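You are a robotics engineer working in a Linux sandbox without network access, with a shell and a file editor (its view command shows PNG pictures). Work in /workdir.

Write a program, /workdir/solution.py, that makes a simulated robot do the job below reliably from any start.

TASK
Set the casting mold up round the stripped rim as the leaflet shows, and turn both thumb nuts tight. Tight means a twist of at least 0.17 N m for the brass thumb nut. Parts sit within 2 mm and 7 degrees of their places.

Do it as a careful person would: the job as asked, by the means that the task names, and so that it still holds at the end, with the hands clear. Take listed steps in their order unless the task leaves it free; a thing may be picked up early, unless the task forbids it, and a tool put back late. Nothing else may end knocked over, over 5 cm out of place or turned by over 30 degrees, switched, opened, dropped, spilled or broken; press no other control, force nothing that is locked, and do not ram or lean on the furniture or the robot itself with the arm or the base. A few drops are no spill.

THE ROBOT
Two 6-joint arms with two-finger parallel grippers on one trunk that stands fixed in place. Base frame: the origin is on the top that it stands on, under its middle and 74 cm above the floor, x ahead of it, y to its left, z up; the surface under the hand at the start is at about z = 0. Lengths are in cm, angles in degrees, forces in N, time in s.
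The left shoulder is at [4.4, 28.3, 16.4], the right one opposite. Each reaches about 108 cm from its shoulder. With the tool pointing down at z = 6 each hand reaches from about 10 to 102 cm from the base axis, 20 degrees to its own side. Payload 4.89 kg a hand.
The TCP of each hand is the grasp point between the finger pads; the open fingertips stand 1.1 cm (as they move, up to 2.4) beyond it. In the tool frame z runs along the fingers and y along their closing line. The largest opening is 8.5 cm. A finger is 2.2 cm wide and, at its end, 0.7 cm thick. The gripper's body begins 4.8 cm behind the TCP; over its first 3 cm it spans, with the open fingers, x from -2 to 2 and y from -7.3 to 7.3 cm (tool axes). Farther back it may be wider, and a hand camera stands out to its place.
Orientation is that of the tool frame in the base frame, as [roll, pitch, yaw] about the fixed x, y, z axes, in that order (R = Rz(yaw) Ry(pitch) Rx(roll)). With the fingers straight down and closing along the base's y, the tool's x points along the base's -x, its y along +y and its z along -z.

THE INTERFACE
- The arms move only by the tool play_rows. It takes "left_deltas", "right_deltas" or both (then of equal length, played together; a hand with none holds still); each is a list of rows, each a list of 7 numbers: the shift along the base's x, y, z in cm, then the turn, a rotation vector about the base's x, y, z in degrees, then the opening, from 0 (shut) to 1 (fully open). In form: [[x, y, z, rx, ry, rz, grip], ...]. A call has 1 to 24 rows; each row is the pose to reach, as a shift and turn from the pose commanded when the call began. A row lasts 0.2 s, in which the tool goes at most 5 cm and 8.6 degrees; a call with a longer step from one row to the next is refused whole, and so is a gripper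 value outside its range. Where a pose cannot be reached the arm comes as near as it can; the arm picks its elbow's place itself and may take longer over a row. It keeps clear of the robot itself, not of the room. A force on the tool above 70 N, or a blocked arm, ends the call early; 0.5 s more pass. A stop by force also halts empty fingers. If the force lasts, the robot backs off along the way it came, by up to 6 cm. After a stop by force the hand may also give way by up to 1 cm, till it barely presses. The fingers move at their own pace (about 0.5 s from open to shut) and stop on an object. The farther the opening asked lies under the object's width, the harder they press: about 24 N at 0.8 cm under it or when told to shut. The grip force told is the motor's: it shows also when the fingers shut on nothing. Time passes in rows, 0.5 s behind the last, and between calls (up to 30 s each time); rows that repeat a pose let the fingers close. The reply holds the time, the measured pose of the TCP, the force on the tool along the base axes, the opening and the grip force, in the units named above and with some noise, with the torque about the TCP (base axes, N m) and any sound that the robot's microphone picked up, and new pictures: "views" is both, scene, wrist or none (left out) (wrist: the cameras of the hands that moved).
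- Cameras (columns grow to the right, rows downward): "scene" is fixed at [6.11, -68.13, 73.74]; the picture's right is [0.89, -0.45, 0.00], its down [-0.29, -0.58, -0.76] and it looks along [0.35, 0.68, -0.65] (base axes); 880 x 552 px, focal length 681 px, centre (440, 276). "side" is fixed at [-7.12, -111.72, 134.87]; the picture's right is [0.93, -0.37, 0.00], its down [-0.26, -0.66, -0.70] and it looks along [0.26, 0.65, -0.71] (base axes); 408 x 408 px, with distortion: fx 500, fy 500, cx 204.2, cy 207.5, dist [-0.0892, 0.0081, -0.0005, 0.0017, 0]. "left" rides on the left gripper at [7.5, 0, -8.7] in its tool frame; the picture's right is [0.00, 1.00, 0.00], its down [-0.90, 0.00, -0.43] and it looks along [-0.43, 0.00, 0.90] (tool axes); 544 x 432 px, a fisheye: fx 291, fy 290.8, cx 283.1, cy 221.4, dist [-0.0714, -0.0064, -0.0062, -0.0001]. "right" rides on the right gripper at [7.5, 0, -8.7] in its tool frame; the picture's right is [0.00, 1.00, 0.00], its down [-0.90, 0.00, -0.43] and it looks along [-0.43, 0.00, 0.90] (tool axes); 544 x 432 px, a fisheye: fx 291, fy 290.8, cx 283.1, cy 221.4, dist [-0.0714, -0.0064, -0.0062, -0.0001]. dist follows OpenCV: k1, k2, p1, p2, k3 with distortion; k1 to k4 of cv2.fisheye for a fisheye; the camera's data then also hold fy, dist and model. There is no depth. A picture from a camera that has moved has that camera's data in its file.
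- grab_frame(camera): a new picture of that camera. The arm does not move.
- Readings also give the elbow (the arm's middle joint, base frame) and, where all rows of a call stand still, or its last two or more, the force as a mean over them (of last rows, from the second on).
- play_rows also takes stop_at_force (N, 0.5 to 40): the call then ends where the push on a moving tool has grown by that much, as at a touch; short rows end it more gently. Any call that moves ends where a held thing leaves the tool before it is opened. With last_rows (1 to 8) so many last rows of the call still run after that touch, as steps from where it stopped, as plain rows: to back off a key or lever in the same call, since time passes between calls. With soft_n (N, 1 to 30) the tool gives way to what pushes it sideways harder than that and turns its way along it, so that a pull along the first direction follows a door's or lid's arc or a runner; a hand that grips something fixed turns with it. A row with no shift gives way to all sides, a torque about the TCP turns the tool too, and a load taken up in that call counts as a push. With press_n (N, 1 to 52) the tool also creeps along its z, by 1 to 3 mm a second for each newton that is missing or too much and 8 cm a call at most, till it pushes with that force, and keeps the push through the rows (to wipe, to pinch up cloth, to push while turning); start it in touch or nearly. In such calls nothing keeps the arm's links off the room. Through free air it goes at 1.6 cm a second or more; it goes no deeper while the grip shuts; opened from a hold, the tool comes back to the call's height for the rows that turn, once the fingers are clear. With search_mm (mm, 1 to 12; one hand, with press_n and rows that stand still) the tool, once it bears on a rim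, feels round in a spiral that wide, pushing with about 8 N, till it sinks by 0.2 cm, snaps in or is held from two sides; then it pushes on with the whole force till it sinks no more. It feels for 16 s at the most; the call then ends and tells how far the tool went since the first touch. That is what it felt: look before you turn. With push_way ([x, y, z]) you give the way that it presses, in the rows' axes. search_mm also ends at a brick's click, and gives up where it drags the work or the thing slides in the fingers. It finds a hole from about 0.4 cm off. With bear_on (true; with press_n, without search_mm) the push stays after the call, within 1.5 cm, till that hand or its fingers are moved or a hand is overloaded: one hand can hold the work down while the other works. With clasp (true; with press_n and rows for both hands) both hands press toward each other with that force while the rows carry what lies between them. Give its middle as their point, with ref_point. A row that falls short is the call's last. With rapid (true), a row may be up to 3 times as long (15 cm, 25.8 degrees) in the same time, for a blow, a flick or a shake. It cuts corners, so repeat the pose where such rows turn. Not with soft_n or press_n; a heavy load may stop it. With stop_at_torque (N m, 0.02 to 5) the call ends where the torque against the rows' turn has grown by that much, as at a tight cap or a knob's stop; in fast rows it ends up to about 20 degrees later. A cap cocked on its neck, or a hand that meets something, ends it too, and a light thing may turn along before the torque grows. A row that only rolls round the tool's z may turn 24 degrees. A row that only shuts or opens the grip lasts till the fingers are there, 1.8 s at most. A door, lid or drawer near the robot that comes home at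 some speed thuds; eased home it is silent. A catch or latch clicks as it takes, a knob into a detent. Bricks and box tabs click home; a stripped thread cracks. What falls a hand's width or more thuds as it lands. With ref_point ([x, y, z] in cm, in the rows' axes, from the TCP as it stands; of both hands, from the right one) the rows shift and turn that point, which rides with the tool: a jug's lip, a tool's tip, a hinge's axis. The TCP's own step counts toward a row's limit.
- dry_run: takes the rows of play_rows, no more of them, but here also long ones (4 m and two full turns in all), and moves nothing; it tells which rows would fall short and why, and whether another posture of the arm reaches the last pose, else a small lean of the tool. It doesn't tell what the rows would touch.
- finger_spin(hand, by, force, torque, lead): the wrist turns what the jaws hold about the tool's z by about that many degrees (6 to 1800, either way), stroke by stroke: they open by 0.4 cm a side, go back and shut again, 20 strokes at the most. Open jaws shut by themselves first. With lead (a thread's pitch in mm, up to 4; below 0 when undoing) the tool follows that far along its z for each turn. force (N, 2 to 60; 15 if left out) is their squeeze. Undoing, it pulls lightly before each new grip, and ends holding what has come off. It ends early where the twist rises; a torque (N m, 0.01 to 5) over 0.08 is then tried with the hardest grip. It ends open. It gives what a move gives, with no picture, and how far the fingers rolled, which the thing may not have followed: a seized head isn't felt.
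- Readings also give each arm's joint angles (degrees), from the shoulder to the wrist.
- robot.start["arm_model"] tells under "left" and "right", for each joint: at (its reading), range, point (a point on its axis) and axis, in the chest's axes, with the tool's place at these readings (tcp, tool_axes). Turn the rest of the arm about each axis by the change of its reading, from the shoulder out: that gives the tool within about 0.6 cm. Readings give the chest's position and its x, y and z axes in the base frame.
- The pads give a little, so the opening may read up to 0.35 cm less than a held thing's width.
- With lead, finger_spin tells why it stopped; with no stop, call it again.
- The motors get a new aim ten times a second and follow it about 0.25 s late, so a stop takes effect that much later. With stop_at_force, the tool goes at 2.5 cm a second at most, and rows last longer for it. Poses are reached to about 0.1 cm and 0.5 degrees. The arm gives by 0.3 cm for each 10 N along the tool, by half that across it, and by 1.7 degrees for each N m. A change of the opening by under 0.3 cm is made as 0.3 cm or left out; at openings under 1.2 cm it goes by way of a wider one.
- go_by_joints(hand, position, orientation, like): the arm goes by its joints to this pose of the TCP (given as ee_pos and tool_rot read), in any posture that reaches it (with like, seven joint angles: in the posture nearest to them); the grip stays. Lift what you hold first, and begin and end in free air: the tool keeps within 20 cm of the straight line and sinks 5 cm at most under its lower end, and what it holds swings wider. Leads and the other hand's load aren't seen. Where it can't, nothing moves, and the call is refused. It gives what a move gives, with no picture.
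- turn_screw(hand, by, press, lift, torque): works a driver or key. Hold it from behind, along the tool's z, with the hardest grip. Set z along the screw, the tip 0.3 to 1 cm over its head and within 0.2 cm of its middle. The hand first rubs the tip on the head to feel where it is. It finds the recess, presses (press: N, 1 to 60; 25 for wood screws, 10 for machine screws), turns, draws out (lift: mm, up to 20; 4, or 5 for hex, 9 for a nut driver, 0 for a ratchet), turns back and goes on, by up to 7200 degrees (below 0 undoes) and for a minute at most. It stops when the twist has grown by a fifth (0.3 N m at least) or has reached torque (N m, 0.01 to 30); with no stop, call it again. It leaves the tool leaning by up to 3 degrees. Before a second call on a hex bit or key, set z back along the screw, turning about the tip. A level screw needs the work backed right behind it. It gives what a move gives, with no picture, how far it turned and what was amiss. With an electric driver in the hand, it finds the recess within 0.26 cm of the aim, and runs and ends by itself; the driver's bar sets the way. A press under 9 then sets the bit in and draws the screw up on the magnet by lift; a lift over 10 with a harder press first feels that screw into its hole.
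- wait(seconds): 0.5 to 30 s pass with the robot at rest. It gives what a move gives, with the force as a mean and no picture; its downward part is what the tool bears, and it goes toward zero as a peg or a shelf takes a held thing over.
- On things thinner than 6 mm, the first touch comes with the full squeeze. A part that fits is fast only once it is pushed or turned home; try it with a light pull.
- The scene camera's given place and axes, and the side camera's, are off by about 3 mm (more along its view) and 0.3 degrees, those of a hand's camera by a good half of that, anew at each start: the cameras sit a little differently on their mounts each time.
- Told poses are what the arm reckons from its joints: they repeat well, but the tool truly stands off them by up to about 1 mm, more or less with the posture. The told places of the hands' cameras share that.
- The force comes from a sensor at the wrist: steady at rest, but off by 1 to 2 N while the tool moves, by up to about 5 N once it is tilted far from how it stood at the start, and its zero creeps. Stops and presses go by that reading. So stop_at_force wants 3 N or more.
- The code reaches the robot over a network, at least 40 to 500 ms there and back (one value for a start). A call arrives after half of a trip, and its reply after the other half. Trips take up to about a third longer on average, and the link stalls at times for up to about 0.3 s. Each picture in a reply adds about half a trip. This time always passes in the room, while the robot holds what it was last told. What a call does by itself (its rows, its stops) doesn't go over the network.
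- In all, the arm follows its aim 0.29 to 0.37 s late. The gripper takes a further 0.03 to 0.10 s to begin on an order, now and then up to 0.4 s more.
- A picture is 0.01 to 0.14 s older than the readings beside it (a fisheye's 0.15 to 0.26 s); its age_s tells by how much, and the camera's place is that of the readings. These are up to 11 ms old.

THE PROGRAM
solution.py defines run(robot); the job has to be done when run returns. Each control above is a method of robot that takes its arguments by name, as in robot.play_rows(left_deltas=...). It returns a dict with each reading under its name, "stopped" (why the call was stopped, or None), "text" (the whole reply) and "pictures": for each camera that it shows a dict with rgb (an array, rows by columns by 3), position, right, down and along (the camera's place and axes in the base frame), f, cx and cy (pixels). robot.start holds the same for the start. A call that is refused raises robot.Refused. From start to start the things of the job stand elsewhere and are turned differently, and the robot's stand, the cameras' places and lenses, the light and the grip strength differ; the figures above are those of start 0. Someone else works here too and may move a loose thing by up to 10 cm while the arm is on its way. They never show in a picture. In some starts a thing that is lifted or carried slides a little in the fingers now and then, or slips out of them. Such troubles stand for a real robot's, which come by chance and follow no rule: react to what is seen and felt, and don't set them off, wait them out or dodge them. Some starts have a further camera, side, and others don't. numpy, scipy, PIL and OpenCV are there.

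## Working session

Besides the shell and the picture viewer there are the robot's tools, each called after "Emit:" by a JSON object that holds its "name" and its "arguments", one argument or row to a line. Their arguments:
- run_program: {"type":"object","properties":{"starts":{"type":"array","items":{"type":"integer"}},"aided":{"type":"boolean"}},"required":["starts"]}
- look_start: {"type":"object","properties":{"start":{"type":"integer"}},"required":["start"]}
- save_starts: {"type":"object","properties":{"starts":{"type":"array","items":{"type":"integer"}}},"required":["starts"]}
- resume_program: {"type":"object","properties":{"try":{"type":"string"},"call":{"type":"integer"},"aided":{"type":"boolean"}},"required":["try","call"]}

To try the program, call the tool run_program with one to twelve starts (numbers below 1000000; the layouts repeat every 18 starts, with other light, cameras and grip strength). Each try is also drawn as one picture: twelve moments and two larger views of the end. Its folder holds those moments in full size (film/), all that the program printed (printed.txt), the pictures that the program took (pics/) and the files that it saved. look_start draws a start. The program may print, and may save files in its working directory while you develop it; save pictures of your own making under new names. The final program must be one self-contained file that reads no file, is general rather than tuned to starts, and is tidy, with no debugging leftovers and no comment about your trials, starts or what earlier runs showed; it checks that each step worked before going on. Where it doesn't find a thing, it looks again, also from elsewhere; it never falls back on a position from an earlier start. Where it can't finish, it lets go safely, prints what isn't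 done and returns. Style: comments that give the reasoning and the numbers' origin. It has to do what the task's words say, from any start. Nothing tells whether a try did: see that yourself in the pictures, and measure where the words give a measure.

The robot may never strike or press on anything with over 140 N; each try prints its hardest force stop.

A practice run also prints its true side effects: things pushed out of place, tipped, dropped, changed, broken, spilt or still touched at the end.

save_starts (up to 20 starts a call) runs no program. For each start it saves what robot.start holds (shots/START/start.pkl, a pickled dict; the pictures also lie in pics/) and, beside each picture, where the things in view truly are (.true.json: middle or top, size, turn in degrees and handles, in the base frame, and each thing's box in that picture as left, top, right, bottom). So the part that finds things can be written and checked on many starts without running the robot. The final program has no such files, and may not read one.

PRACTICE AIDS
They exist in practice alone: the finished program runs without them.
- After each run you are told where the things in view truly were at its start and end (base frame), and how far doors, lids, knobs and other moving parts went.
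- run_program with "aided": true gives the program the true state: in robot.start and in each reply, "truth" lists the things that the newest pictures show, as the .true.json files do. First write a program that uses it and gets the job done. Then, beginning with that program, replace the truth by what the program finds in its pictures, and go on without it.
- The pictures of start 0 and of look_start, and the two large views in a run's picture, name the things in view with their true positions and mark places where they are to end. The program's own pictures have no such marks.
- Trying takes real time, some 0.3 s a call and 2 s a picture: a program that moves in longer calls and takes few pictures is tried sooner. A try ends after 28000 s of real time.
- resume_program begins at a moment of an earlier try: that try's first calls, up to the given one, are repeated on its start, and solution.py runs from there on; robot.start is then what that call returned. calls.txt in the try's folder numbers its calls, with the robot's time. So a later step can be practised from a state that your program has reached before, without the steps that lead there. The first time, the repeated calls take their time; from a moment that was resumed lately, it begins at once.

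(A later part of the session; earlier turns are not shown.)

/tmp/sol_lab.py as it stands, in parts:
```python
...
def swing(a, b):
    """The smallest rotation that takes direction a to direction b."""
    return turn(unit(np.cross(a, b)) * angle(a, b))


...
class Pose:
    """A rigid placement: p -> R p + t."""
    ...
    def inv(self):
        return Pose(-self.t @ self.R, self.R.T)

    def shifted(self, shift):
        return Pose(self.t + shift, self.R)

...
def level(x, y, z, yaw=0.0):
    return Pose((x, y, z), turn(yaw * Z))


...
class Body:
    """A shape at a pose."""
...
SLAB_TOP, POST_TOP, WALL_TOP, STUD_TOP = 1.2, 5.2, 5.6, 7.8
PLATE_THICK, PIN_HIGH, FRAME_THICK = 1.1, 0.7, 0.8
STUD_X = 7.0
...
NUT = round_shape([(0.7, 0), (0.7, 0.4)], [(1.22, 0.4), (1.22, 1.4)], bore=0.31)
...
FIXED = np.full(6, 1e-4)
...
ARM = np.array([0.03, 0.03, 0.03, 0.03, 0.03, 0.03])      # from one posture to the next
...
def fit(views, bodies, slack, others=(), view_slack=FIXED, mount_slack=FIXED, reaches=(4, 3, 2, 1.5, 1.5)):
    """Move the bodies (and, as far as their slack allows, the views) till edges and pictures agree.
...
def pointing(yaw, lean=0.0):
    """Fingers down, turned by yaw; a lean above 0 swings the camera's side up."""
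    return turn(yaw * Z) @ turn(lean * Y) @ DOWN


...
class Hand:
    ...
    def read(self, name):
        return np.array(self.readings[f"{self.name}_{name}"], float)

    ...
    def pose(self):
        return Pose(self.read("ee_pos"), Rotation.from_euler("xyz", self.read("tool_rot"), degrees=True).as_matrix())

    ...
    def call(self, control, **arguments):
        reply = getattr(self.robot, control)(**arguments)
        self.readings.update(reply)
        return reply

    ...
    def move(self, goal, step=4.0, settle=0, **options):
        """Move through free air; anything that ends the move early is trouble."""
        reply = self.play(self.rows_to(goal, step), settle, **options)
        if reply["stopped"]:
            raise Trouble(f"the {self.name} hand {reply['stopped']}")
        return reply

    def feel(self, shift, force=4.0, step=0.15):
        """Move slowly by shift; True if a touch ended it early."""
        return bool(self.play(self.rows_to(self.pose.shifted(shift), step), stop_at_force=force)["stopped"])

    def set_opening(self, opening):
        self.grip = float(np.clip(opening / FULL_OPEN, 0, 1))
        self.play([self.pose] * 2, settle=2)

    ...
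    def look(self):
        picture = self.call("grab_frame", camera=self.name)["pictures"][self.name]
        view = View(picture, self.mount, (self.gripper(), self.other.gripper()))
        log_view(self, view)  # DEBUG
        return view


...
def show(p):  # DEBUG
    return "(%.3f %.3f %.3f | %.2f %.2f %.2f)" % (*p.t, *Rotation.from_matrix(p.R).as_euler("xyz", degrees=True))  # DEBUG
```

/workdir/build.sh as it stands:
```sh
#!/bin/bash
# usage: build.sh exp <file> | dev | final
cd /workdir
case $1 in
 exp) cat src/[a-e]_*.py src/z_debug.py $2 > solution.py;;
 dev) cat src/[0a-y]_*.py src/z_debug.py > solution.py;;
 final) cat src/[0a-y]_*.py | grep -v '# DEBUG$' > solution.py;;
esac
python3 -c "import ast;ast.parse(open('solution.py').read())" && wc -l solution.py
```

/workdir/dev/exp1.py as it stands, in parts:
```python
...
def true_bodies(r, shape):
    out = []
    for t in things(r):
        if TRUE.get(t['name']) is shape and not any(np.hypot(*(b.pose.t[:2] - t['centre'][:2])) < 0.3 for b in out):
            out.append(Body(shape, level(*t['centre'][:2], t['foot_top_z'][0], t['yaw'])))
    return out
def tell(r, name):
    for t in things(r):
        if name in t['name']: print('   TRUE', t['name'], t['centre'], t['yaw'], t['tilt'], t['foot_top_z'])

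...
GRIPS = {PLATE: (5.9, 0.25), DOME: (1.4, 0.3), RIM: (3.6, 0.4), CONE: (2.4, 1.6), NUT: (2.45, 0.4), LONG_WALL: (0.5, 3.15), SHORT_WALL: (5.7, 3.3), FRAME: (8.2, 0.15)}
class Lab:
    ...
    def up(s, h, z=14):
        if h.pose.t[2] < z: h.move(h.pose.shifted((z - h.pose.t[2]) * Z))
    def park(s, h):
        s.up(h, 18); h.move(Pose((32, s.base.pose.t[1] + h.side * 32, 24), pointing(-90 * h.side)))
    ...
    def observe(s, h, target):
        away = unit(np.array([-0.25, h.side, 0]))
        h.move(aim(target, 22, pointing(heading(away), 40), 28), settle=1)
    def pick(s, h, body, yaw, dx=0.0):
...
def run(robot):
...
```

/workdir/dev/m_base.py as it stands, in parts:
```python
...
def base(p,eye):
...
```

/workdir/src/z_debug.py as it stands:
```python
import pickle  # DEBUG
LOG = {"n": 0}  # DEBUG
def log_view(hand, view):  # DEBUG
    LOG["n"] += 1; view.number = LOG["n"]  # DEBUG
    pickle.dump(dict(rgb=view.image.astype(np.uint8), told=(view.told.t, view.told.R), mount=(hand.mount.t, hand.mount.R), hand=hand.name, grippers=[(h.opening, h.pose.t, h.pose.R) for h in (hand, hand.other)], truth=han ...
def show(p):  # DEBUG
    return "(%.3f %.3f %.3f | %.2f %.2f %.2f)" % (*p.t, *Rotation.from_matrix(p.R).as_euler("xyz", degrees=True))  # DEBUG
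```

```bash
cd /workdir; cat dev/exp1.py dev/lab.py
```

```text
TRUE = {'green pattern plate': PLATE, 'stripped master rim': RIM, 'red pouring cone': CONE, 'yellow register dome': DOME, 'long mold wall': LONG_WALL,
        'short mold wall': SHORT_WALL, 'black clamp frame': FRAME, 'brass thumb nut': NUT, 'mold base': BASE, 'slotted wall stand': STAND}
def things(r):
    t = r['truth']
    if isinstance(t, dict):
        t = t.get('things') or [x for v in t.values() for x in (v['things'] if isinstance(v, dict) else v)]
    return t
def true_bodies(r, shape):
    out = []
    for t in things(r):
        if TRUE.get(t['name']) is shape and not any(np.hypot(*(b.pose.t[:2] - t['centre'][:2])) < 0.3 for b in out):
            out.append(Body(shape, level(*t['centre'][:2], t['foot_top_z'][0], t['yaw'])))
    return out
def tell(r, name):
    for t in things(r):
        if name in t['name']: print('   TRUE', t['name'], t['centre'], t['yaw'], t['tilt'], t['foot_top_z'])

def aim(target, distance, R, off=0.0):
    """tool pose whose camera has the target 'off' degrees above the picture's middle"""
    a = np.radians(25.4 - off)
    return Pose(target - R @ (CAMERA_AT + distance * np.array([-np.sin(a), 0, np.cos(a)])), R)

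GRIPS = {PLATE: (5.9, 0.25), DOME: (1.4, 0.3), RIM: (3.6, 0.4), CONE: (2.4, 1.6), NUT: (2.45, 0.4), LONG_WALL: (0.5, 3.15), SHORT_WALL: (5.7, 3.3), FRAME: (8.2, 0.15)}

class Lab:
    def __init__(s, robot):
        s.robot = robot; s.r = dict(robot.start)
        s.L, s.R = Hand(robot, 'left', s.r), Hand(robot, 'right', s.r); s.L.other, s.R.other = s.R, s.L
        s.placed = []
    def up(s, h, z=14):
        if h.pose.t[2] < z: h.move(h.pose.shifted((z - h.pose.t[2]) * Z))
    def park(s, h):
        s.up(h, 18); h.move(Pose((32, s.base.pose.t[1] + h.side * 32, 24), pointing(-90 * h.side)))
    def calibrate(s, h):
        views = []
        for yaw, lean in ((0, 0), (-h.side * 90, 0), (-h.side * 90, 25), (-h.side * 130, -15), (h.side * 50, 0)):
            h.move(aim(s.base.pose(3 * Z), 22, pointing(yaw, lean), 5), settle=1); views.append(h.look())
        sup, h.mount = fit(views, [s.base], [FLAT], view_slack=ARM, mount_slack=MOUNT, reaches=(7, 5, 4, 3, 2, 1.5, 1.5))
        print(h.name, 'mount', show(h.mount), 'base', show(s.base.pose), sup)
    def observe(s, h, target):
        away = unit(np.array([-0.25, h.side, 0]))
        h.move(aim(target, 22, pointing(heading(away), 40), 28), settle=1)
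    def pick(s, h, body, yaw, dx=0.0):
        width, tip = GRIPS[body.shape]
        h.set_opening(min(width + 1.4, 8.53))
        views = []
        for lean, dist, off in ((20, 18, 10), (0, 17, 10)):
            h.move(aim(body.middle, dist + (3 if body.shape in (SHORT_WALL, LONG_WALL) else 0), pointing(yaw, lean), off), settle=1); views.append(h.look())
        sup, _ = fit(views, [body], [FLAT], others=getattr(body, 'others', ()), view_slack=ARM)
        print(' found', views[0].number, show(body.pose), sup)
        if body.shape not in (DOME, RIM, CONE, NUT):
            yaw += (heading(body.pose.R[:, 0]) - yaw + 45) % 90 - 45
        R = pointing(yaw)
        grasp = Pose(body.pose.t + Z * (tip + fingertip(width - 0.15)) + R[:, 0] * dx, R)
        h.move(grasp.shifted(Z * (body.shape.size[2] - tip + 1.0)), settle=1)
        h.move(grasp.shifted(Z * (body.shape.size[2] - tip + 0.4)), settle=1)
        if h.feel(grasp.t - h.pose.t, step=0.3): print(' touched on the way down', h.pose.t - grasp.t)
        print(' at grasp, off by', show(grasp.inv() @ h.pose))
        before = h.pose
        h.set_opening(0)
        print(' gripped', h.opening, h.read('grip_force'), h.read('contact_force'), show(before.inv() @ h.pose))
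        held = before.inv() @ body.pose
        held.t[1] = 0 if body.shape is not SHORT_WALL else held.t[1]
        return held
    def align(s, h, shape, held, goal, hover, round_):
        for i in range(2):
            now = h.pose @ held
            want = goal.shifted(hover * Z)
            if round_: want = Pose(want.t, swing(now.R[:, 2], want.R[:, 2]) @ now.R)
            if i == 0:
                high = (want @ held.inv()); high.t[2] = max(high.t[2], h.pose.t[2]); h.move(high)
                s.observe(h.other, goal(hover * Z + shape.middle))
            h.move(want @ held.inv(), settle=2, step=2)
            views = [h.look(), h.other.look()]
            part = Body(shape, h.pose @ held); guess = part.pose
            sup, _ = fit(views, [s.base, part], [FIXED, np.array([.2, .2, .2, 3, 3, 3])], others=s.placed, view_slack=ARM * 2)
            print(' in hand', views[0].number, 'vs goal', show(goal.inv() @ part.pose), 'vs guess', show(h.pose.inv() @ part.pose @ guess.inv() @ h.pose @ Pose()) if 0 else (h.pose.R.T @ (part.pose.t - guess.t)).round(3), np.round(sup, 2))
            held = h.pose.inv() @ part.pose
        now = h.pose @ held; want = goal.shifted(hover * Z)
        if round_: want = Pose(want.t, swing(now.R[:, 2], want.R[:, 2]) @ now.R)
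        h.move(want @ held.inv(), settle=2)
        print(' aligned', show(goal.inv() @ h.pose @ held))
        return held
    def insert(s, h, held, goal, stop=-0.3):
        z = (goal.inv() @ h.pose @ held).t[2]
        hit = h.feel(-Z * (z - stop), 5.0, 0.1 if z < 2 else 0.2)
        print(' down', hit, show(goal.inv() @ h.pose @ held), h.read('contact_force'), [l for l in s.r['text'].split('\n') if 'sound' in l or 'heard' in l])
        return (goal.inv() @ h.pose @ held).t[2]
    def release(s, h, shape, goal, name):
        h.set_opening(min(GRIPS[shape][0] + 0.6, 8.53)); s.up(h, goal.t[2] + shape.size[2] + 5); s.up(h, 14)
        v = [h.look(), h.other.look()]; tell(s.r, name)
        part = Body(shape, goal)
        sup, _ = fit(v, [s.base, part], [FIXED, np.array([.2, .2, .2, 3, 3, 3])], others=s.placed, view_slack=ARM * 2)
        print(' seated', v[0].number, show(goal.inv() @ part.pose), np.round(sup, 2))
        s.placed.append(Body(shape, goal))

def run(robot):
    s = Lab(robot); r0 = dict(robot.start); L, R = s.L, s.R
    print(type(r0['truth']))
    s.base = true_bodies(r0, BASE)[0]
    for h in (L, R): h.move(h.pose.shifted((-3, 0, 4))); s.park(h)
    for h in (R, L): s.calibrate(h); s.park(h)
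    B = s.base.pose; top = SLAB_TOP + PLATE_THICK
    stand = true_bodies(r0, STAND)
    walls = true_bodies(r0, SHORT_WALL) + true_bodies(r0, LONG_WALL)
    for w in walls: w.others = stand + [x for x in walls if x is not w]
    domes = true_bodies(r0, DOME)
    jobs = [('plate', L, true_bodies(r0, PLATE)[0], -90, level(0, 0, SLAB_TOP), 4.4, 0),
            ('dome', R, domes[0], 90, level(*DOME_PINS[0], top), 1.0, 0.35),
            ('dome', R, domes[1], 90, level(*DOME_PINS[1], top), 1.0, 0.35),
            ('rim', R, true_bodies(r0, RIM)[0], 90, level(*RIM_PIN, top), 1.0, 0),
            ('cone', L, true_bodies(r0, CONE)[0], -90, level(*CONE_PIN, top), 1.0, 0.2),
            ('short', L, walls[0], 0, level(5.3, 0, SLAB_TOP, 90), 4.4, 0),
            ('short', L, walls[1], 0, level(-5.3, 0, SLAB_TOP, 90), 4.4, 0),
            ('long', L, walls[2], -90, level(0, 3.3, SLAB_TOP), 4.4, 0),
            ('long', L, walls[3], -90, level(0, -3.3, SLAB_TOP), 4.4, 0),
            ('frame', R, true_bodies(r0, FRAME)[0], 90, level(0, 0, WALL_TOP), 2.6, 0)]
    for name, h, body, yaw, place, hover, dx in jobs:
        print('==', name, 'call', s.r['clock'])
        s.park(h.other); s.up(h, 16)
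        goal = B @ place
        if name == 'short' and (goal.R[:, 0] @ (turn(-90 * Z) @ body.pose.R[:, 0])) < 0: goal = goal @ level(0, 0, 0, 180)
        h.move(Pose((*body.pose.t[:2], 16), pointing(yaw)))
        if name == 'cone':
            h.look(); body = true_bodies(s.r, CONE)[0]
        held = s.pick(h, body, yaw, dx)
        s.up(h, h.pose.t[2] + 10 - body.pose.t[2]); print(' lifted', h.opening, h.read('contact_force'))
        round_ = body.shape in (DOME, RIM, CONE, NUT)
        held = s.align(h, body.shape, held, goal, hover, round_)
        z = s.insert(h, held, goal, 0.85 if name == 'short' else -0.3)
        if z > (1.0 if name == 'short' else 0.25):
            h.look(); h.other.look(); print('FAILED'); return
        s.release(h, body.shape, goal, name)
import sys, pickle, glob, types, os
sys.path.insert(0,'/workdir/dev')
from PIL import Image
_src=''.join(open(f).read() for f in sorted(glob.glob('/workdir/src/[a-y]_*.py')))+open('/workdir/src/z_debug.py').read()
open('/tmp/sol_lab.py','w').write(_src); sys.path.insert(0,'/tmp')
from sol_lab import *
import sol_lab as S
def lv(run,n):
    d=pickle.load(open('/workdir/runs/%s/v%03d.pkl'%(run,n),'rb'))
    t,R=d['told']
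    pic=dict(rgb=d['rgb'],position=t,right=R[:,0],down=R[:,1],along=R[:,2],f=d['focal'][0],fy=d['focal'][1],cx=d['centre'][0],cy=d['centre'][1],dist=d['bend'][:4][::-1])
    v=View(pic,Pose(*d['mount']),[Body(gripper_shape(o),Pose(t,R)) for o,t,R in d['grippers']]); v.truth=d['truth']; v.hand=d['hand']; v.number=n; v.raw=d
    return v
def grid(ims, cols, f='/tmp/m.png'):
    h=max(i.shape[0] for i in ims); w=max(i.shape[1] for i in ims)
    rows=(len(ims)+cols-1)//cols
    o=np.zeros((rows*h,cols*w,3),np.uint8)
    for k,i in enumerate(ims):
        if i.ndim==2: i=np.dstack([i]*3)
        o[k//cols*h:k//cols*h+i.shape[0],k%cols*w:k%cols*w+i.shape[1]]=i
    Image.fromarray(o).save(f)
def shot(v,P,half,out=360,bodies=(),others=(),gamma=0.7):
    q=v.project(np.array(P,float)); k=2*half/out
    M=np.array([[k,0,q[0]-half],[0,k,q[1]-half]])
    im=cv2.warpAffine(v.image,M,(out,out),flags=cv2.INTER_CUBIC|cv2.WARP_INVERSE_MAP)
    im=np.ascontiguousarray((255*(np.clip(im,0,255)/255)**gamma).astype(np.uint8))
    for b in bodies:
        p,px,n=v.edges(b,[o for o in (*bodies,*others) if o is not b])
        if len(p)<1: continue
        off,st=v.nearest_edge(px,n,1.5)
        for a,o,s in zip(px,off,st):
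            cv2.circle(im,tuple(((a-q+half)/k).round().astype(int).tolist()),1,(0,255,0) if abs(o)<0.8 and s>2.5 else (255,0,255),-1)
    cv2.putText(im,str(getattr(v,'number','')),(3,14),0,0.5,(255,255,255),1)
    return im
```

View /workdir/start0/pics/000_scene.png

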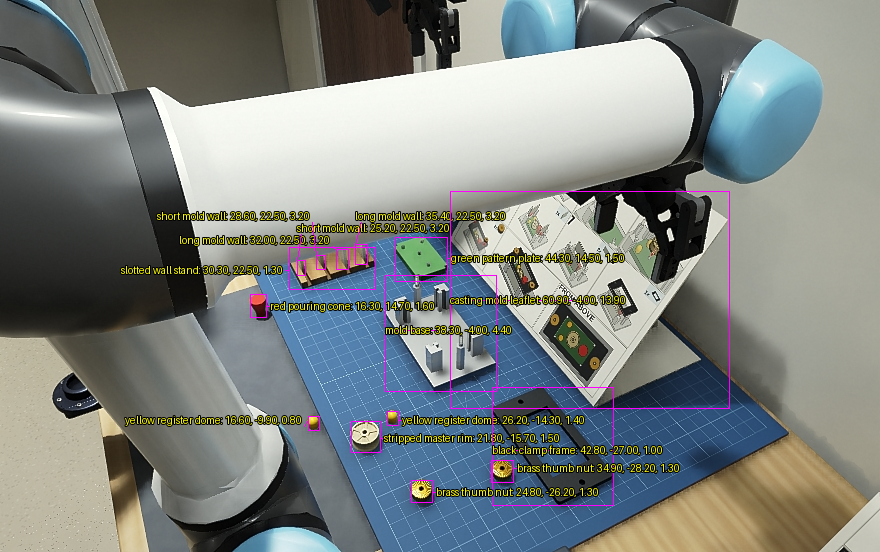

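```bash
cd /workdir; ls runs runs/007_start0 | head -80; cat runs/007_start0/printed.txt | head -60; cat dev/exp2.py
```

```text
runs:
002_start8
003_start0
004_start0
005_start0
006_start0
006_start1
006_start10
006_start11
006_start2
006_start3
006_start4
006_start5
006_start6
006_start7
006_start8
006_start9
007_start0
008_start0

runs/007_start0:
calls.txt
film
film.png
pics
printed.txt
solution.py
v001.pkl
v002.pkl
v003.pkl
v004.pkl
v005.pkl
v006.pkl
v007.pkl
v008.pkl
v009.pkl
v010.pkl
v011.pkl
v012.pkl
v013.pkl
v014.pkl
v015.pkl
v016.pkl
v017.pkl
v018.pkl
v019.pkl
v020.pkl
v021.pkl
v022.pkl
v023.pkl
v024.pkl
v025.pkl
v026.pkl
<class 'list'>
right mount (0.027 0.079 -0.242 | -0.32 0.22 0.12) base (38.274 -3.986 0.644 | -0.07 -0.06 -90.07) [np.float64(0.8327485380116959)]
left mount (-0.118 0.048 0.035 | -0.18 0.04 0.03) base (38.279 -3.985 0.629 | -0.05 0.03 -90.15) [np.float64(0.8072571205618416)]
== plate call 60.3
 found 11 (44.287 14.501 0.647 | 0.00 -0.01 -90.14) [np.float64(0.9582089552238806)]
 at grasp, off by (-0.011 -0.027 -0.043 | -0.10 -0.40 0.06)
 gripped 5.92 23.9 [0.2 0.  0.1] (0.010 -0.010 -0.020 | 0.10 0.00 0.00)
 lifted 5.92 [-0.4  0.  -1.4]
 in hand 13 vs goal (-0.043 0.064 4.444 | -0.07 -0.33 0.05) vs guess [-0.029  0.028  0.024] [0.78 0.77]
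 in hand 15 vs goal (0.040 0.022 4.427 | 0.34 0.10 0.04) vs guess [ 0.001  0.    -0.013] [0.79 0.79]
 aligned (-0.009 -0.028 4.377 | 0.34 0.10 0.04)
 down True (0.048 -0.032 0.037 | 0.14 -0.30 0.04) [ 0.  -0.1 -0.1] []
   TRUE green pattern plate [38.3, -4.0, 2.7] -90.0 0 [1.8, 3.6]
 seated 17 (0.016 -0.012 0.019 | 0.55 -0.08 -0.13) [0.84 0.78]
== dome call 101.8
 found 19 (26.195 -14.279 0.574 | 0.00 -0.00 -117.00) [np.float64(0.8875)]
 at grasp, off by (0.021 0.005 -0.007 | 0.10 0.00 -0.30)
 gripped 1.4 23.7 [-0.2 -1.   0.2] (0.000 0.000 0.000 | 0.00 0.00 0.00)
 lifted 1.4 [-0.8  0.6 -0.6]
 in hand 21 vs goal (0.002 -0.024 1.158 | 1.01 1.85 -26.83) vs guess [ 0.054  0.057 -0.123] [0.72 0.58]
 in hand 23 vs goal (0.026 -0.103 1.036 | -1.33 1.11 -26.79) vs guess [-0.047  0.013  0.019] [0.73 0.65]
 aligned (0.003 0.049 0.906 | 0.25 0.02 -26.85)
 down True (-0.017 0.069 0.686 | 0.25 0.02 -26.85) [0.1 0.6 0.4] []
FAILED
def run(robot):
    r = dict(robot.start); L, R = Hand(robot, 'left', r), Hand(robot, 'right', r); L.other, R.other = R, L
    R.move(R.pose.shifted((-3, 0, 4)))
    R.move(Pose((38.3, -4, 20), pointing(90)))
    R.move(Pose((38.3, -4, 12), pointing(90)), settle=2)
    cmd = np.zeros(3); p0 = R.pose
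    def step(d, n=1, hold=2):
        nonlocal cmd
        d = np.array(d, float)
        R.call('play_rows', right_deltas=[[*map(float, d * min(i, n) / n), 0, 0, 0, 1.0] for i in range(1, n + 1 + hold)])
        cmd += d; a = R.pose
        R.call('wait', seconds=1.0); b = R.pose
        print(cmd.round(2), 'err', (a.t - p0.t - cmd).round(2), (b.t - p0.t - cmd).round(2), turn_vector(b.R @ p0.R.T).round(1))
    for d in ([0, 0, 0], [.03, 0, 0], [.03, 0, 0], [.03, 0, 0], [.1, 0, 0], [-.03, 0, 0], [-.03, 0, 0], [-.03, 0, 0], [-.1, 0, 0],
              [0, .03, 0], [0, .03, 0], [0, .03, 0], [0, .1, 0], [0, -.03, 0], [0, -.03, 0], [0, -.03, 0], [0, -.1, 0],
              [0, 0, -.3], [0, 0, -.3], [0, 0, .3], [0, 0, .3], [0, 0, -.3], [0, 0, -.3], [1, 0, 0], [-1, 0, 0], [0, 1, 0], [0, -1, 0], [0, 0, 1], [0, 0, -1], [0, 0, 1], [0, 0, -1]):
        step(d)
```

```bash
cd /workdir; cat runs/008_start0/printed.txt; cat runs/007_start0/calls.txt | tail -20
```

```text
[0. 0. 0.] err [0. 0. 0.] [0. 0. 0.] [0. 0. 0.]
[0.03 0.   0.  ] err [-0.03  0.    0.  ] [-0.03  0.    0.  ] [0. 0. 0.]
[0.06 0.   0.  ] err [-0.06  0.    0.  ] [-0.06  0.    0.  ] [0. 0. 0.]
[0.09 0.   0.  ] err [-0.09  0.    0.  ] [-0.09  0.    0.  ] [0. 0. 0.]
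[0.19 0.   0.  ] err [-0.02  0.    0.01] [-0.03  0.    0.01] [0. 0. 0.]
[0.16 0.   0.  ] err [0.   0.   0.01] [0.   0.   0.01] [0. 0. 0.]
[0.13 0.   0.  ] err [0.03 0.   0.01] [0.03 0.   0.02] [0. 0. 0.]
[0.1 0.  0. ] err [-0.04  0.05 -0.02] [-0.04  0.05 -0.02] [0. 0. 0.]
[0. 0. 0.] err [-0.02 -0.02  0.  ] [-0.02 -0.02  0.  ] [0. 0. 0.]
[0.   0.03 0.  ] err [-0.02 -0.05  0.  ] [-0.02 -0.05  0.  ] [0. 0. 0.]
[0.   0.06 0.  ] err [-0.02 -0.08  0.  ] [-0.02 -0.08  0.  ] [0. 0. 0.]
[0.   0.09 0.  ] err [ 0.04 -0.02 -0.02] [ 0.04 -0.02 -0.01] [0. 0. 0.]
[0.   0.19 0.  ] err [-0.02  0.02  0.  ] [-0.02  0.02  0.  ] [0. 0. 0.]
[0.   0.16 0.  ] err [-0.02  0.05  0.  ] [-0.02  0.05  0.  ] [0. 0. 0.]
[0.   0.13 0.  ] err [-0.06 -0.03 -0.01] [-0.07 -0.03 -0.01] [0. 0. 0.]
[0.  0.1 0. ] err [-0.07  0.   -0.01] [-0.06  0.   -0.01] [0. 0. 0.]
[0. 0. 0.] err [-0.02 -0.04  0.  ] [-0.02 -0.03  0.  ] [0. 0. 0.]
[ 0.   0.  -0.3] err [-0.03 -0.03 -0.04] [-0.03 -0.03 -0.04] [0. 0. 0.]
[ 0.   0.  -0.6] err [-0.02 -0.04 -0.03] [-0.01 -0.04 -0.03] [0. 0. 0.]
[ 0.   0.  -0.3] err [-0.02 -0.04 -0.02] [-0.02 -0.04 -0.03] [0. 0. 0.]
[0. 0. 0.] err [-0.02 -0.03 -0.02] [-0.02 -0.03 -0.02] [0. 0. 0.]
[ 0.   0.  -0.3] err [-0.03 -0.03 -0.03] [-0.03 -0.02 -0.02] [0. 0. 0.]
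[ 0.   0.  -0.6] err [-0.02 -0.03 -0.02] [-0.02 -0.03 -0.02] [0. 0. 0.]
[ 1.   0.  -0.6] err [ 0.02 -0.05 -0.07] [ 0.01 -0.05 -0.06] [-0.   0.1  0. ]
[ 0.   0.  -0.6] err [-0.01 -0.01 -0.06] [-0.01 -0.01 -0.06] [0. 0. 0.]
[ 0.   1.  -0.6] err [-0.06  0.   -0.02] [-0.06 -0.01 -0.02] [0. 0. 0.]
[ 0.   0.  -0.6] err [-0.01 -0.06 -0.03] [-0.01 -0.05 -0.03] [0. 0. 0.]
[0.  0.  0.4] err [ 0.01 -0.03 -0.01] [ 0.01 -0.02 -0.01] [0. 0. 0.]
[ 0.   0.  -0.6] err [-0.01 -0.04 -0.01] [ 0.   -0.04 -0.01] [0. 0. 0.]
[0.  0.  0.4] err [-0.02 -0.03 -0.01] [-0.02 -0.03 -0.01] [-0.   0.1  0. ]
[ 0.   0.  -0.6] err [-0.01 -0.02  0.03] [-0.01 -0.02  0.04] [0. 0. 0.]
68 120.3 s play_rows
69 120.4 s grab_frame
70 122.0 s play_rows
71 123.2 s play_rows
72 125.2 s play_rows
73 126.8 s play_rows
74 128.3 s play_rows
75 130.1 s play_rows
76 134.9 s play_rows
77 137.9 s play_rows
78 140.0 s play_rows
79 140.1 s grab_frame
80 140.3 s grab_frame
81 141.9 s play_rows
82 142.1 s grab_frame
83 142.3 s grab_frame
84 143.9 s play_rows
85 146.0 s play_rows
86 146.1 s grab_frame
87 146.3 s grab_frame
```

```bash
cd /workdir; python3 - <<'E'
s=open('dev/exp1.py').read()
head=s[:s.index('    def align(')]
head+='''    def place_at(s, h, goal):
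        for i in range(6):
            err = goal.t - h.pose.t
            if np.hypot(*err[:2]) < 0.02 and i: break
            h.move(goal.shifted(Z * 0.15 * (i % 2)), settle=2, step=2)
        print('  place_at', i, (goal.t - h.pose.t).round(3))
    def align(s, h, shape, held, goal, hover, round_):
        now = h.pose @ held
        want = goal.shifted(hover * Z)
        if round_: want = Pose(want.t, swing(now.R[:, 2], want.R[:, 2]) @ now.R)
        high = (want @ held.inv()); high.t[2] = max(high.t[2], h.pose.t[2]); h.move(high)
        s.observe(h.other, goal(hover * Z + shape.middle))
        h.move(want @ held.inv(), settle=2, step=2)
        views = [h.look(), h.other.look()]
        part = Body(shape, h.pose @ held); guess = part.pose
        sup, _ = fit(views, [s.base, part], [FIXED, np.array([.2, .2, .2, 3, 3, 3])], others=s.placed, view_slack=ARM * 2)
        print(' in hand', views[0].number, 'vs goal', show(goal.inv() @ part.pose), 'vs guess', (h.pose.R.T @ (part.pose.t - guess.t)).round(3), np.round(sup, 2))
        s.place_at(h, want @ held.inv())
        print(' aligned', show(goal.inv() @ h.pose @ held))
        return held
    def insert(s, h, held, goal, stop=-0.3, ok=0.25):
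        z = (goal.inv() @ h.pose @ held).t[2]
        hit = h.feel(-Z * (z - stop), 5.0, 0.1 if z < 2 else 0.2)
        print(' down', hit, show(goal.inv() @ h.pose @ held), h.read('contact_force'))
        z = (goal.inv() @ h.pose @ held).t[2]
        if z > ok:
            r = h.call('play_rows', **{h.name + '_deltas': [[0, 0, 0, 0, 0, 0, h.grip]] * 3}, press_n=8, search_mm=3)
            print(' search', r['text'].split('\\n')[0:2], show(goal.inv() @ h.pose @ held), h.read('contact_force'), r['clock'])
        return (goal.inv() @ h.pose @ held).t[2]
    def release(s, h, shape, goal, name):
        h.set_opening(min(GRIPS[shape][0] + 0.6, 8.53)); s.up(h, goal.t[2] + shape.size[2] + 5); s.up(h, 14)
        v = [h.look(), h.other.look()]; tell(s.r, name)
        part = Body(shape, goal)
        sup, _ = fit(v, [s.base, part], [FIXED, np.array([.2, .2, .2, 3, 3, 3])], others=s.placed, view_slack=ARM * 2)
        print(' seated', v[0].number, show(goal.inv() @ part.pose), np.round(sup, 2))
        s.placed.append(Body(shape, goal))
'''
open('dev/lab_head.py','w').write(head)
tail=s[s.index('def run(robot)'):]
tail=tail.replace("""0.85 if name == 'short' else -0.3)""","""0.85 if name == 'short' else -0.3, 1.0 if name == 'short' else 0.25)""")
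tail+='''
    nuts = true_bodies(r0, NUT)
    h = R
    goal = B @ level(STUD_X, 0, WALL_TOP + FRAME_THICK)
    s.park(L); s.up(h, 16); h.move(Pose((*nuts[0].pose.t[:2], 16), pointing(90)))
    held = s.pick(h, nuts[0], 90); s.up(h, 14)
    held = s.align(h, NUT, held, goal, 1.8, True)
    z = s.insert(h, held, goal, -0.3, 3)
    h.look(); L.look(); tell(s.r, 'nut')
'''
open('dev/exp3.py','w').write(head+'\n'+tail)
E
./build.sh exp dev/exp3.py
```

```text
747 solution.py
```

Emit:
{"name": "run_program", "arguments": {
  "starts": [0],
  "aided": true
}}

```text
start 0: the program ran to its end; ended at 502 s after 292 calls; force stops 0; side effects: mo long0 is still touched; picture: runs/009_start0/film.png
truly, at the start (base frame, cm): green pattern plate middle [44.3, 14.5, 1.5], turned -90.0 degrees; stripped master rim middle [21.8, -15.7, 1.5], turned -12.0 degrees; red pouring cone middle [16.3, 14.7, 1.6], turned 160.0 degrees; yellow register dome middle [26.2, -14.3, 1.4], turned -117.0 degrees; yellow register dome middle [16.6, -9.9, 0.8], turned 77.0 degrees; long mold wall middle [32.0, 22.5, 3.2], turned -90.0 degrees; short mold wall middle [25.2, 22.5, 3.2], turned -90.0 degrees; long mold wall middle [35.4, 22.5, 3.2], turned -90.0 degrees; short mold wall middle [28.6, 22.5, 3.2], turned -90.0 degrees; black clamp frame middle [42.8, -27.0, 1.0], turned -90.0 degrees; brass thumb nut middle [24.8, -26.2, 1.3], turned 124.0 degrees; brass thumb nut middle [34.9, -28.2, 1.3], turned -136.0 degrees; casting mold leaflet middle [60.9, -4.0, 13.9], turned -90.0 degrees; slotted wall stand middle [30.3, 22.5, 1.3], turned -90.0 degrees; shipping label middle [25.5, -48.0, 7.5], turned -90.0 degrees; mold base middle [38.3, -4.0, 4.4], turned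 -90.0 degrees
truly, at the end (base frame, cm): green pattern plate middle [48.7, 23.2, 1.5], turned -91.0 degrees; stripped master rim middle [38.2, -3.7, 2.7], turned -16.0 degrees; red pouring cone middle [38.4, -7.2, 3.4], turned 166.0 degrees; yellow register dome middle [40.1, -0.8, 2.6], turned -111.0 degrees; yellow register dome middle [36.5, -0.8, 2.6], turned 76.0 degrees; long mold wall middle [41.6, -4.0, 4.0], turned -90.0 degrees; short mold wall middle [38.3, -9.3, 4.0], turned -180.0 degrees; long mold wall middle [35.4, 22.5, 3.2], turned -90.0 degrees; short mold wall middle [38.3, 1.3, 4.0], turned 180.0 degrees; black clamp frame middle [42.8, -27.0, 1.0], turned -90.0 degrees; brass thumb nut middle [24.8, -26.2, 1.3], turned 124.0 degrees; brass thumb nut middle [34.9, -28.2, 1.3], turned -136.0 degrees; mold base middle [38.3, -4.0, 4.4], turned -90.0 degrees; blue project board middle [44.8, -4.0, 0.3], turned -90.0 degrees; casting mold leaflet middle [60.9, -4.0, 13.9], turned -90.0 degrees; slotted wall stand middle [30.3, 22.5, 1.3], turned -90.0 degrees
0.000 | 0.00 0.00 0.00)
 lifted 2.36 [-0.5  0.1 -0.8]
 in hand 38 vs goal (0.075 -0.050 0.875 | 0.65 0.10 -109.83) vs guess [-0.035  0.036  0.152] [0.82 0.7 ]
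  place_at 5 [-0.032  0.036 -0.096]
 aligned (0.059 0.036 1.097 | 0.30 0.16 -109.33)
 down False (0.090 0.027 -0.263 | 0.30 0.16 -109.33) [-0.6 -0.6  0.2]
   TRUE red pouring cone [38.4, -7.2, 3.4] 166.0 0 [1.8, 5.0]
 seated 40 (0.032 0.120 -0.205 | 1.27 1.16 0.01) [0.84 0.39]
== short call 328.2
 found 42 (25.220 22.504 0.961 | 0.00 -0.00 -89.89) [np.float64(0.9246231155778895)]
 at grasp, off by (-0.040 0.036 -0.049 | 0.10 0.10 0.01)
 gripped 5.67 23.7 [-0.7  0.2  0.3] (0.000 -0.000 -0.030 | 0.10 0.00 0.00)
 lifted 5.67 [ 0.  -0.3 -0.6]
 in hand 44 vs goal (-0.127 0.015 4.409 | 0.66 0.65 1.01) vs guess [ 0.042  0.072 -0.034] [0.83 0.71]
  place_at 5 [ 0.044  0.019 -0.155]
 aligned (0.063 -0.017 4.555 | -0.36 -0.15 0.25)
 down False (0.009 0.025 0.915 | -0.26 -0.15 0.25) [-0.9 -0.5  0.5]
   TRUE short mold wall [38.3, -9.3, 4.0] -180.0 0 [1.8, 6.2]
   TRUE short mold wall [28.6, 22.5, 3.2] -90.0 0 [1.0, 5.4]
 seated 46 (0.008 -0.012 0.005 | 0.05 -0.17 0.23) [0.77 0.83]
== short call 385.1
 found 48 (28.628 22.461 1.001 | 0.00 0.00 -90.08) [np.float64(0.9296482412060302)]
 at grasp, off by (0.028 -0.021 -0.039 | -0.10 -0.10 -0.18)
 gripped 5.67 23.9 [-1.   0.   2.9] (-0.020 0.000 -0.030 | 0.20 0.10 0.30)
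 lifted 5.67 [-0.6 -0.3 -0.6]
 in hand 50 vs goal (-0.076 -0.006 4.430 | 0.80 0.87 0.58) vs guess [ 0.023  0.021 -0.   ] [0.8  0.67]
  place_at 5 [ 0.074 -0.043 -0.189]
 aligned (0.064 -0.005 4.589 | 0.44 0.16 -0.03)
 down False (0.061 0.068 0.819 | 0.44 0.16 -0.03) [-0.1 -0.3  0. ]
   TRUE short mold wall [38.3, -9.3, 4.0] -180.0 0 [1.8, 6.2]
   TRUE short mold wall [38.3, 1.3, 4.0] -180.0 0 [1.8, 6.2]
 seated 52 (0.037 -0.076 -0.000 | -1.66 -0.18 -0.05) [0.75 0.84]
== long call 442.1
 found 54 (31.972 22.468 1.025 | 0.00 0.01 -90.13) [np.float64(0.9493243243243243)]
 at grasp, off by (0.052 0.008 -0.002 | 0.00 0.20 0.07)
 gripped 0.47 21.4 [-0.2 -0.6  2.4] (-0.010 0.000 -0.000 | -0.30 -0.10 0.00)
 lifted 0.47 [ 0.  -0.2 -0.3]
 in hand 56 vs goal (-0.031 0.052 4.171 | -0.09 0.18 -0.16) vs guess [0.065 0.024 0.278] [0.81 0.8 ]
  place_at 5 [-0.007  0.024 -0.119]
 aligned (0.024 -0.001 4.519 | -0.05 -0.02 0.01)
 down True (0.026 0.001 0.339 | 0.35 -0.22 0.01) [-0.5  0.   0.8]
 search ['clock: 501.6', 'left_ee_pos: [41.54, -4.04, 7.63]'] (0.058 -0.018 0.309 | 0.35 0.28 0.11) [0.3 1.1 1.5] 501.6
FAILED
```

```bash
cd /workdir; head -45 runs/009_start0/printed.txt
```

```text
<class 'list'>
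right mount (0.065 0.103 -0.233 | -0.27 0.14 0.21) base (38.283 -3.978 0.619 | -0.10 -0.03 -90.19) [np.float64(0.8197105983574501)]
left mount (-0.126 0.045 0.077 | -0.19 0.05 0.04) base (38.286 -3.997 0.589 | -0.05 0.03 -90.14) [np.float64(0.8045171339563862)]
== plate call 60.2
 found 11 (44.463 14.580 0.771 | 0.00 -0.00 -90.33) [np.float64(0.16716417910447762)]
 at grasp, off by (-0.010 0.027 0.011 | 0.30 0.00 0.07)
 gripped 0.0 18.4 [-0.3 -0.1  0.1] (0.010 -0.000 -0.010 | -0.50 0.20 -0.00)
 lifted 0.0 [-0.4  0.  -0.4]
 in hand 13 vs goal (0.114 -0.056 4.145 | -0.92 -0.47 -0.49) vs guess [-0.119 -0.133  0.238] [0.84 0.26]
  place_at 5 [ 0.031  0.071 -0.072]
 aligned (0.066 -0.040 4.472 | -0.15 0.07 0.21)
 down True (0.049 0.014 0.202 | -0.15 0.07 0.21) [ 0.  -0.5  0.7]
   TRUE green pattern plate [48.7, 23.2, 1.5] -91.0 0 [0.6, 2.4]
 seated 15 (-0.080 -0.038 0.053 | 0.34 0.14 0.76) [0.84 0.19]
== dome call 106.9
 found 17 (26.168 -14.270 0.576 | 0.00 -0.00 -117.00) [np.float64(0.9125)]
 at grasp, off by (0.010 -0.072 0.025 | -0.10 0.00 -0.00)
 gripped 1.4 24.2 [-0.6  0.6 -0.4] (0.000 0.010 0.000 | 0.40 0.30 0.00)
 lifted 1.4 [-0.3 -0.3 -0.2]
 in hand 19 vs goal (-0.020 -0.026 1.099 | -0.60 0.57 -26.86) vs guess [ 0.026  0.063 -0.141] [0.7  0.58]
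  place_at 5 [-0.017 -0.054 -0.097]
 aligned (-0.034 0.018 1.094 | 0.25 -0.36 -26.86)
 down False (0.012 0.034 -0.305 | 0.29 -0.23 -26.86) [-0.5 -0.6 -0.1]
   TRUE yellow register dome [40.1, -0.8, 2.6] -111.0 0 [1.8, 3.4]
   TRUE yellow register dome [16.6, -9.9, 0.8] 77.0 0 [0.0, 1.6]
 seated 21 (-0.021 0.105 0.023 | -2.02 0.23 -0.00) [0.81 0.25]
== dome call 162.1
 found 23 (16.591 -9.836 -0.036 | -0.00 0.00 77.00) [np.float64(0.9375)]
 touched on the way down [ 0.02878863 -0.02361966  0.29659579]
 at grasp, off by (0.024 -0.029 -0.297 | 0.00 0.10 -0.10)
 gripped 1.36 24.1 [ 0.7 -0.1  1.9] (0.000 -0.010 -0.040 | 0.00 0.00 0.00)
 lifted 1.36 [-1.3 -0.4 -0.2]
 in hand 25 vs goal (-0.049 -0.062 1.094 | 4.33 -1.01 167.09) vs guess [-0.007  0.028 -0.042] [0.82 0.49]
  place_at 5 [ 0.05   0.021 -0.142]
 aligned (0.001 -0.048 1.145 | 0.03 -0.37 167.14)
 down False (-0.058 -0.037 -0.296 | 0.03 -0.37 167.14) [ 0.5  0.9 -0.3]
   TRUE yellow register dome [40.1, -0.8, 2.6] -111.0 0 [1.8, 3.4]
   TRUE yellow register dome [36.5, -0.8, 2.6] 76.0 0 [1.8, 3.4]
 seated 27 (-0.104 0.008 -0.056 | -0.94 -0.16 0.00) [0.84 0.22]
== rim call 217.2
 found 29 (21.764 -15.665 0.809 | -0.00 0.00 -11.98) [np.float64(0.963265306122449)]
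 at grasp, off by (0.005 0.034 0.010 | 0.10 0.10 -0.30)
 gripped 3.44 24.4 [-0.6 -0.4  0.1] (-0.000 0.000 0.010 | 0.00 0.00 0.00)
 lifted 3.44 [-0.2  0.8 -0.3]
 in hand 31 vs goal (0.021 -0.096 0.901 | -0.06 -0.46 78.16) vs guess [0.044 0.026 0.129] [0.76 0.67]
```

View /workdir/runs/009_start0/film.png

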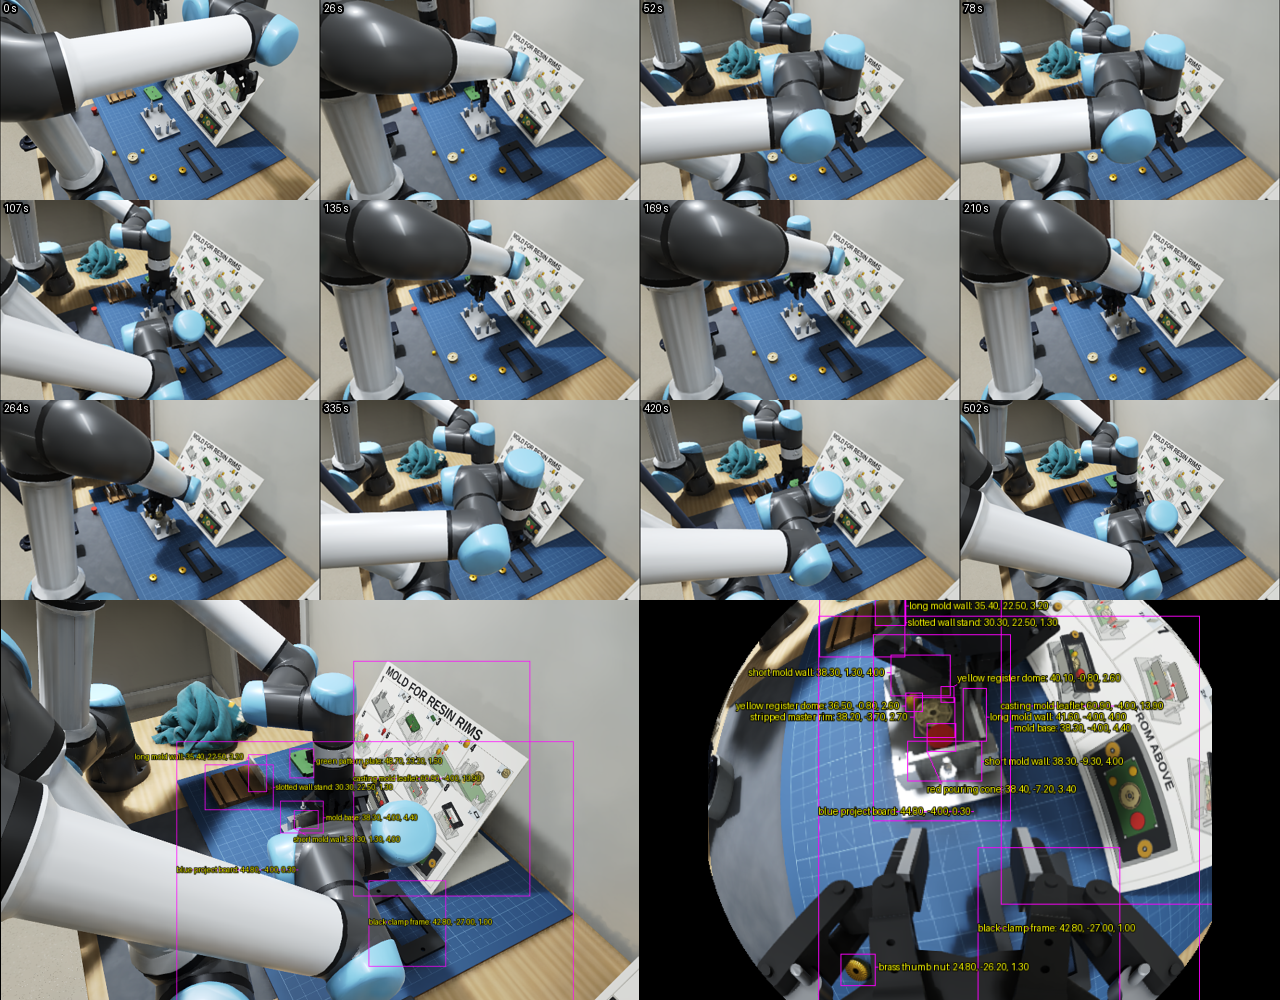

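```bash
cd /workdir; python3 - <<'E'
s=open('dev/exp3.py').read()
s=s.replace("""        print(' found', views[0].number, show(body.pose), sup)
""","""        print(' found', views[0].number, show(body.pose), sup)
        if sup[0] < 0.5:
            c = [b for b in true_bodies(s.r, body.shape) if np.hypot(*(b.pose.t - s.base.pose.t)[:2]) > 8]
            body.pose = min(c, key=lambda b: np.linalg.norm(b.pose.t - body.pose.t)).pose
            return s.pick(h, body, yaw, dx)
""")
s=s.replace("""        for i in range(6):
            err""","""        for i in range(2):
            err""").replace("Z * 0.15 * (i % 2)","Z * 0.15 * (1 - i % 2)")
s=s.replace("""        if z > (1.0 if name == 'short' else 0.25):
            h.look(); h.other.look(); print('FAILED'); return
""","""        if z > (1.0 if name == 'short' else 0.25):
            h.look(); h.other.look(); print('FAILED?')
""")
s=s.replace("""            print(' search', r['text'].split('\\n')[0:2],""","""            print(' search', [l for l in r['text'].split('\\n') if not l.startswith(('left', 'right', 'chest', 'truth'))], r['stopped'],""")
s+="""
    import pickle
    pickle.dump(dict(base=(s.base.pose.t, s.base.pose.R), mounts=[(x.mount.t, x.mount.R) for x in (L, R)], held=(held.t, held.R)), open('state.pkl', 'wb'))
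"""
open('dev/exp3.py','w').write(s)
E
./build.sh exp dev/exp3.py
```

```text
754 solution.py
```

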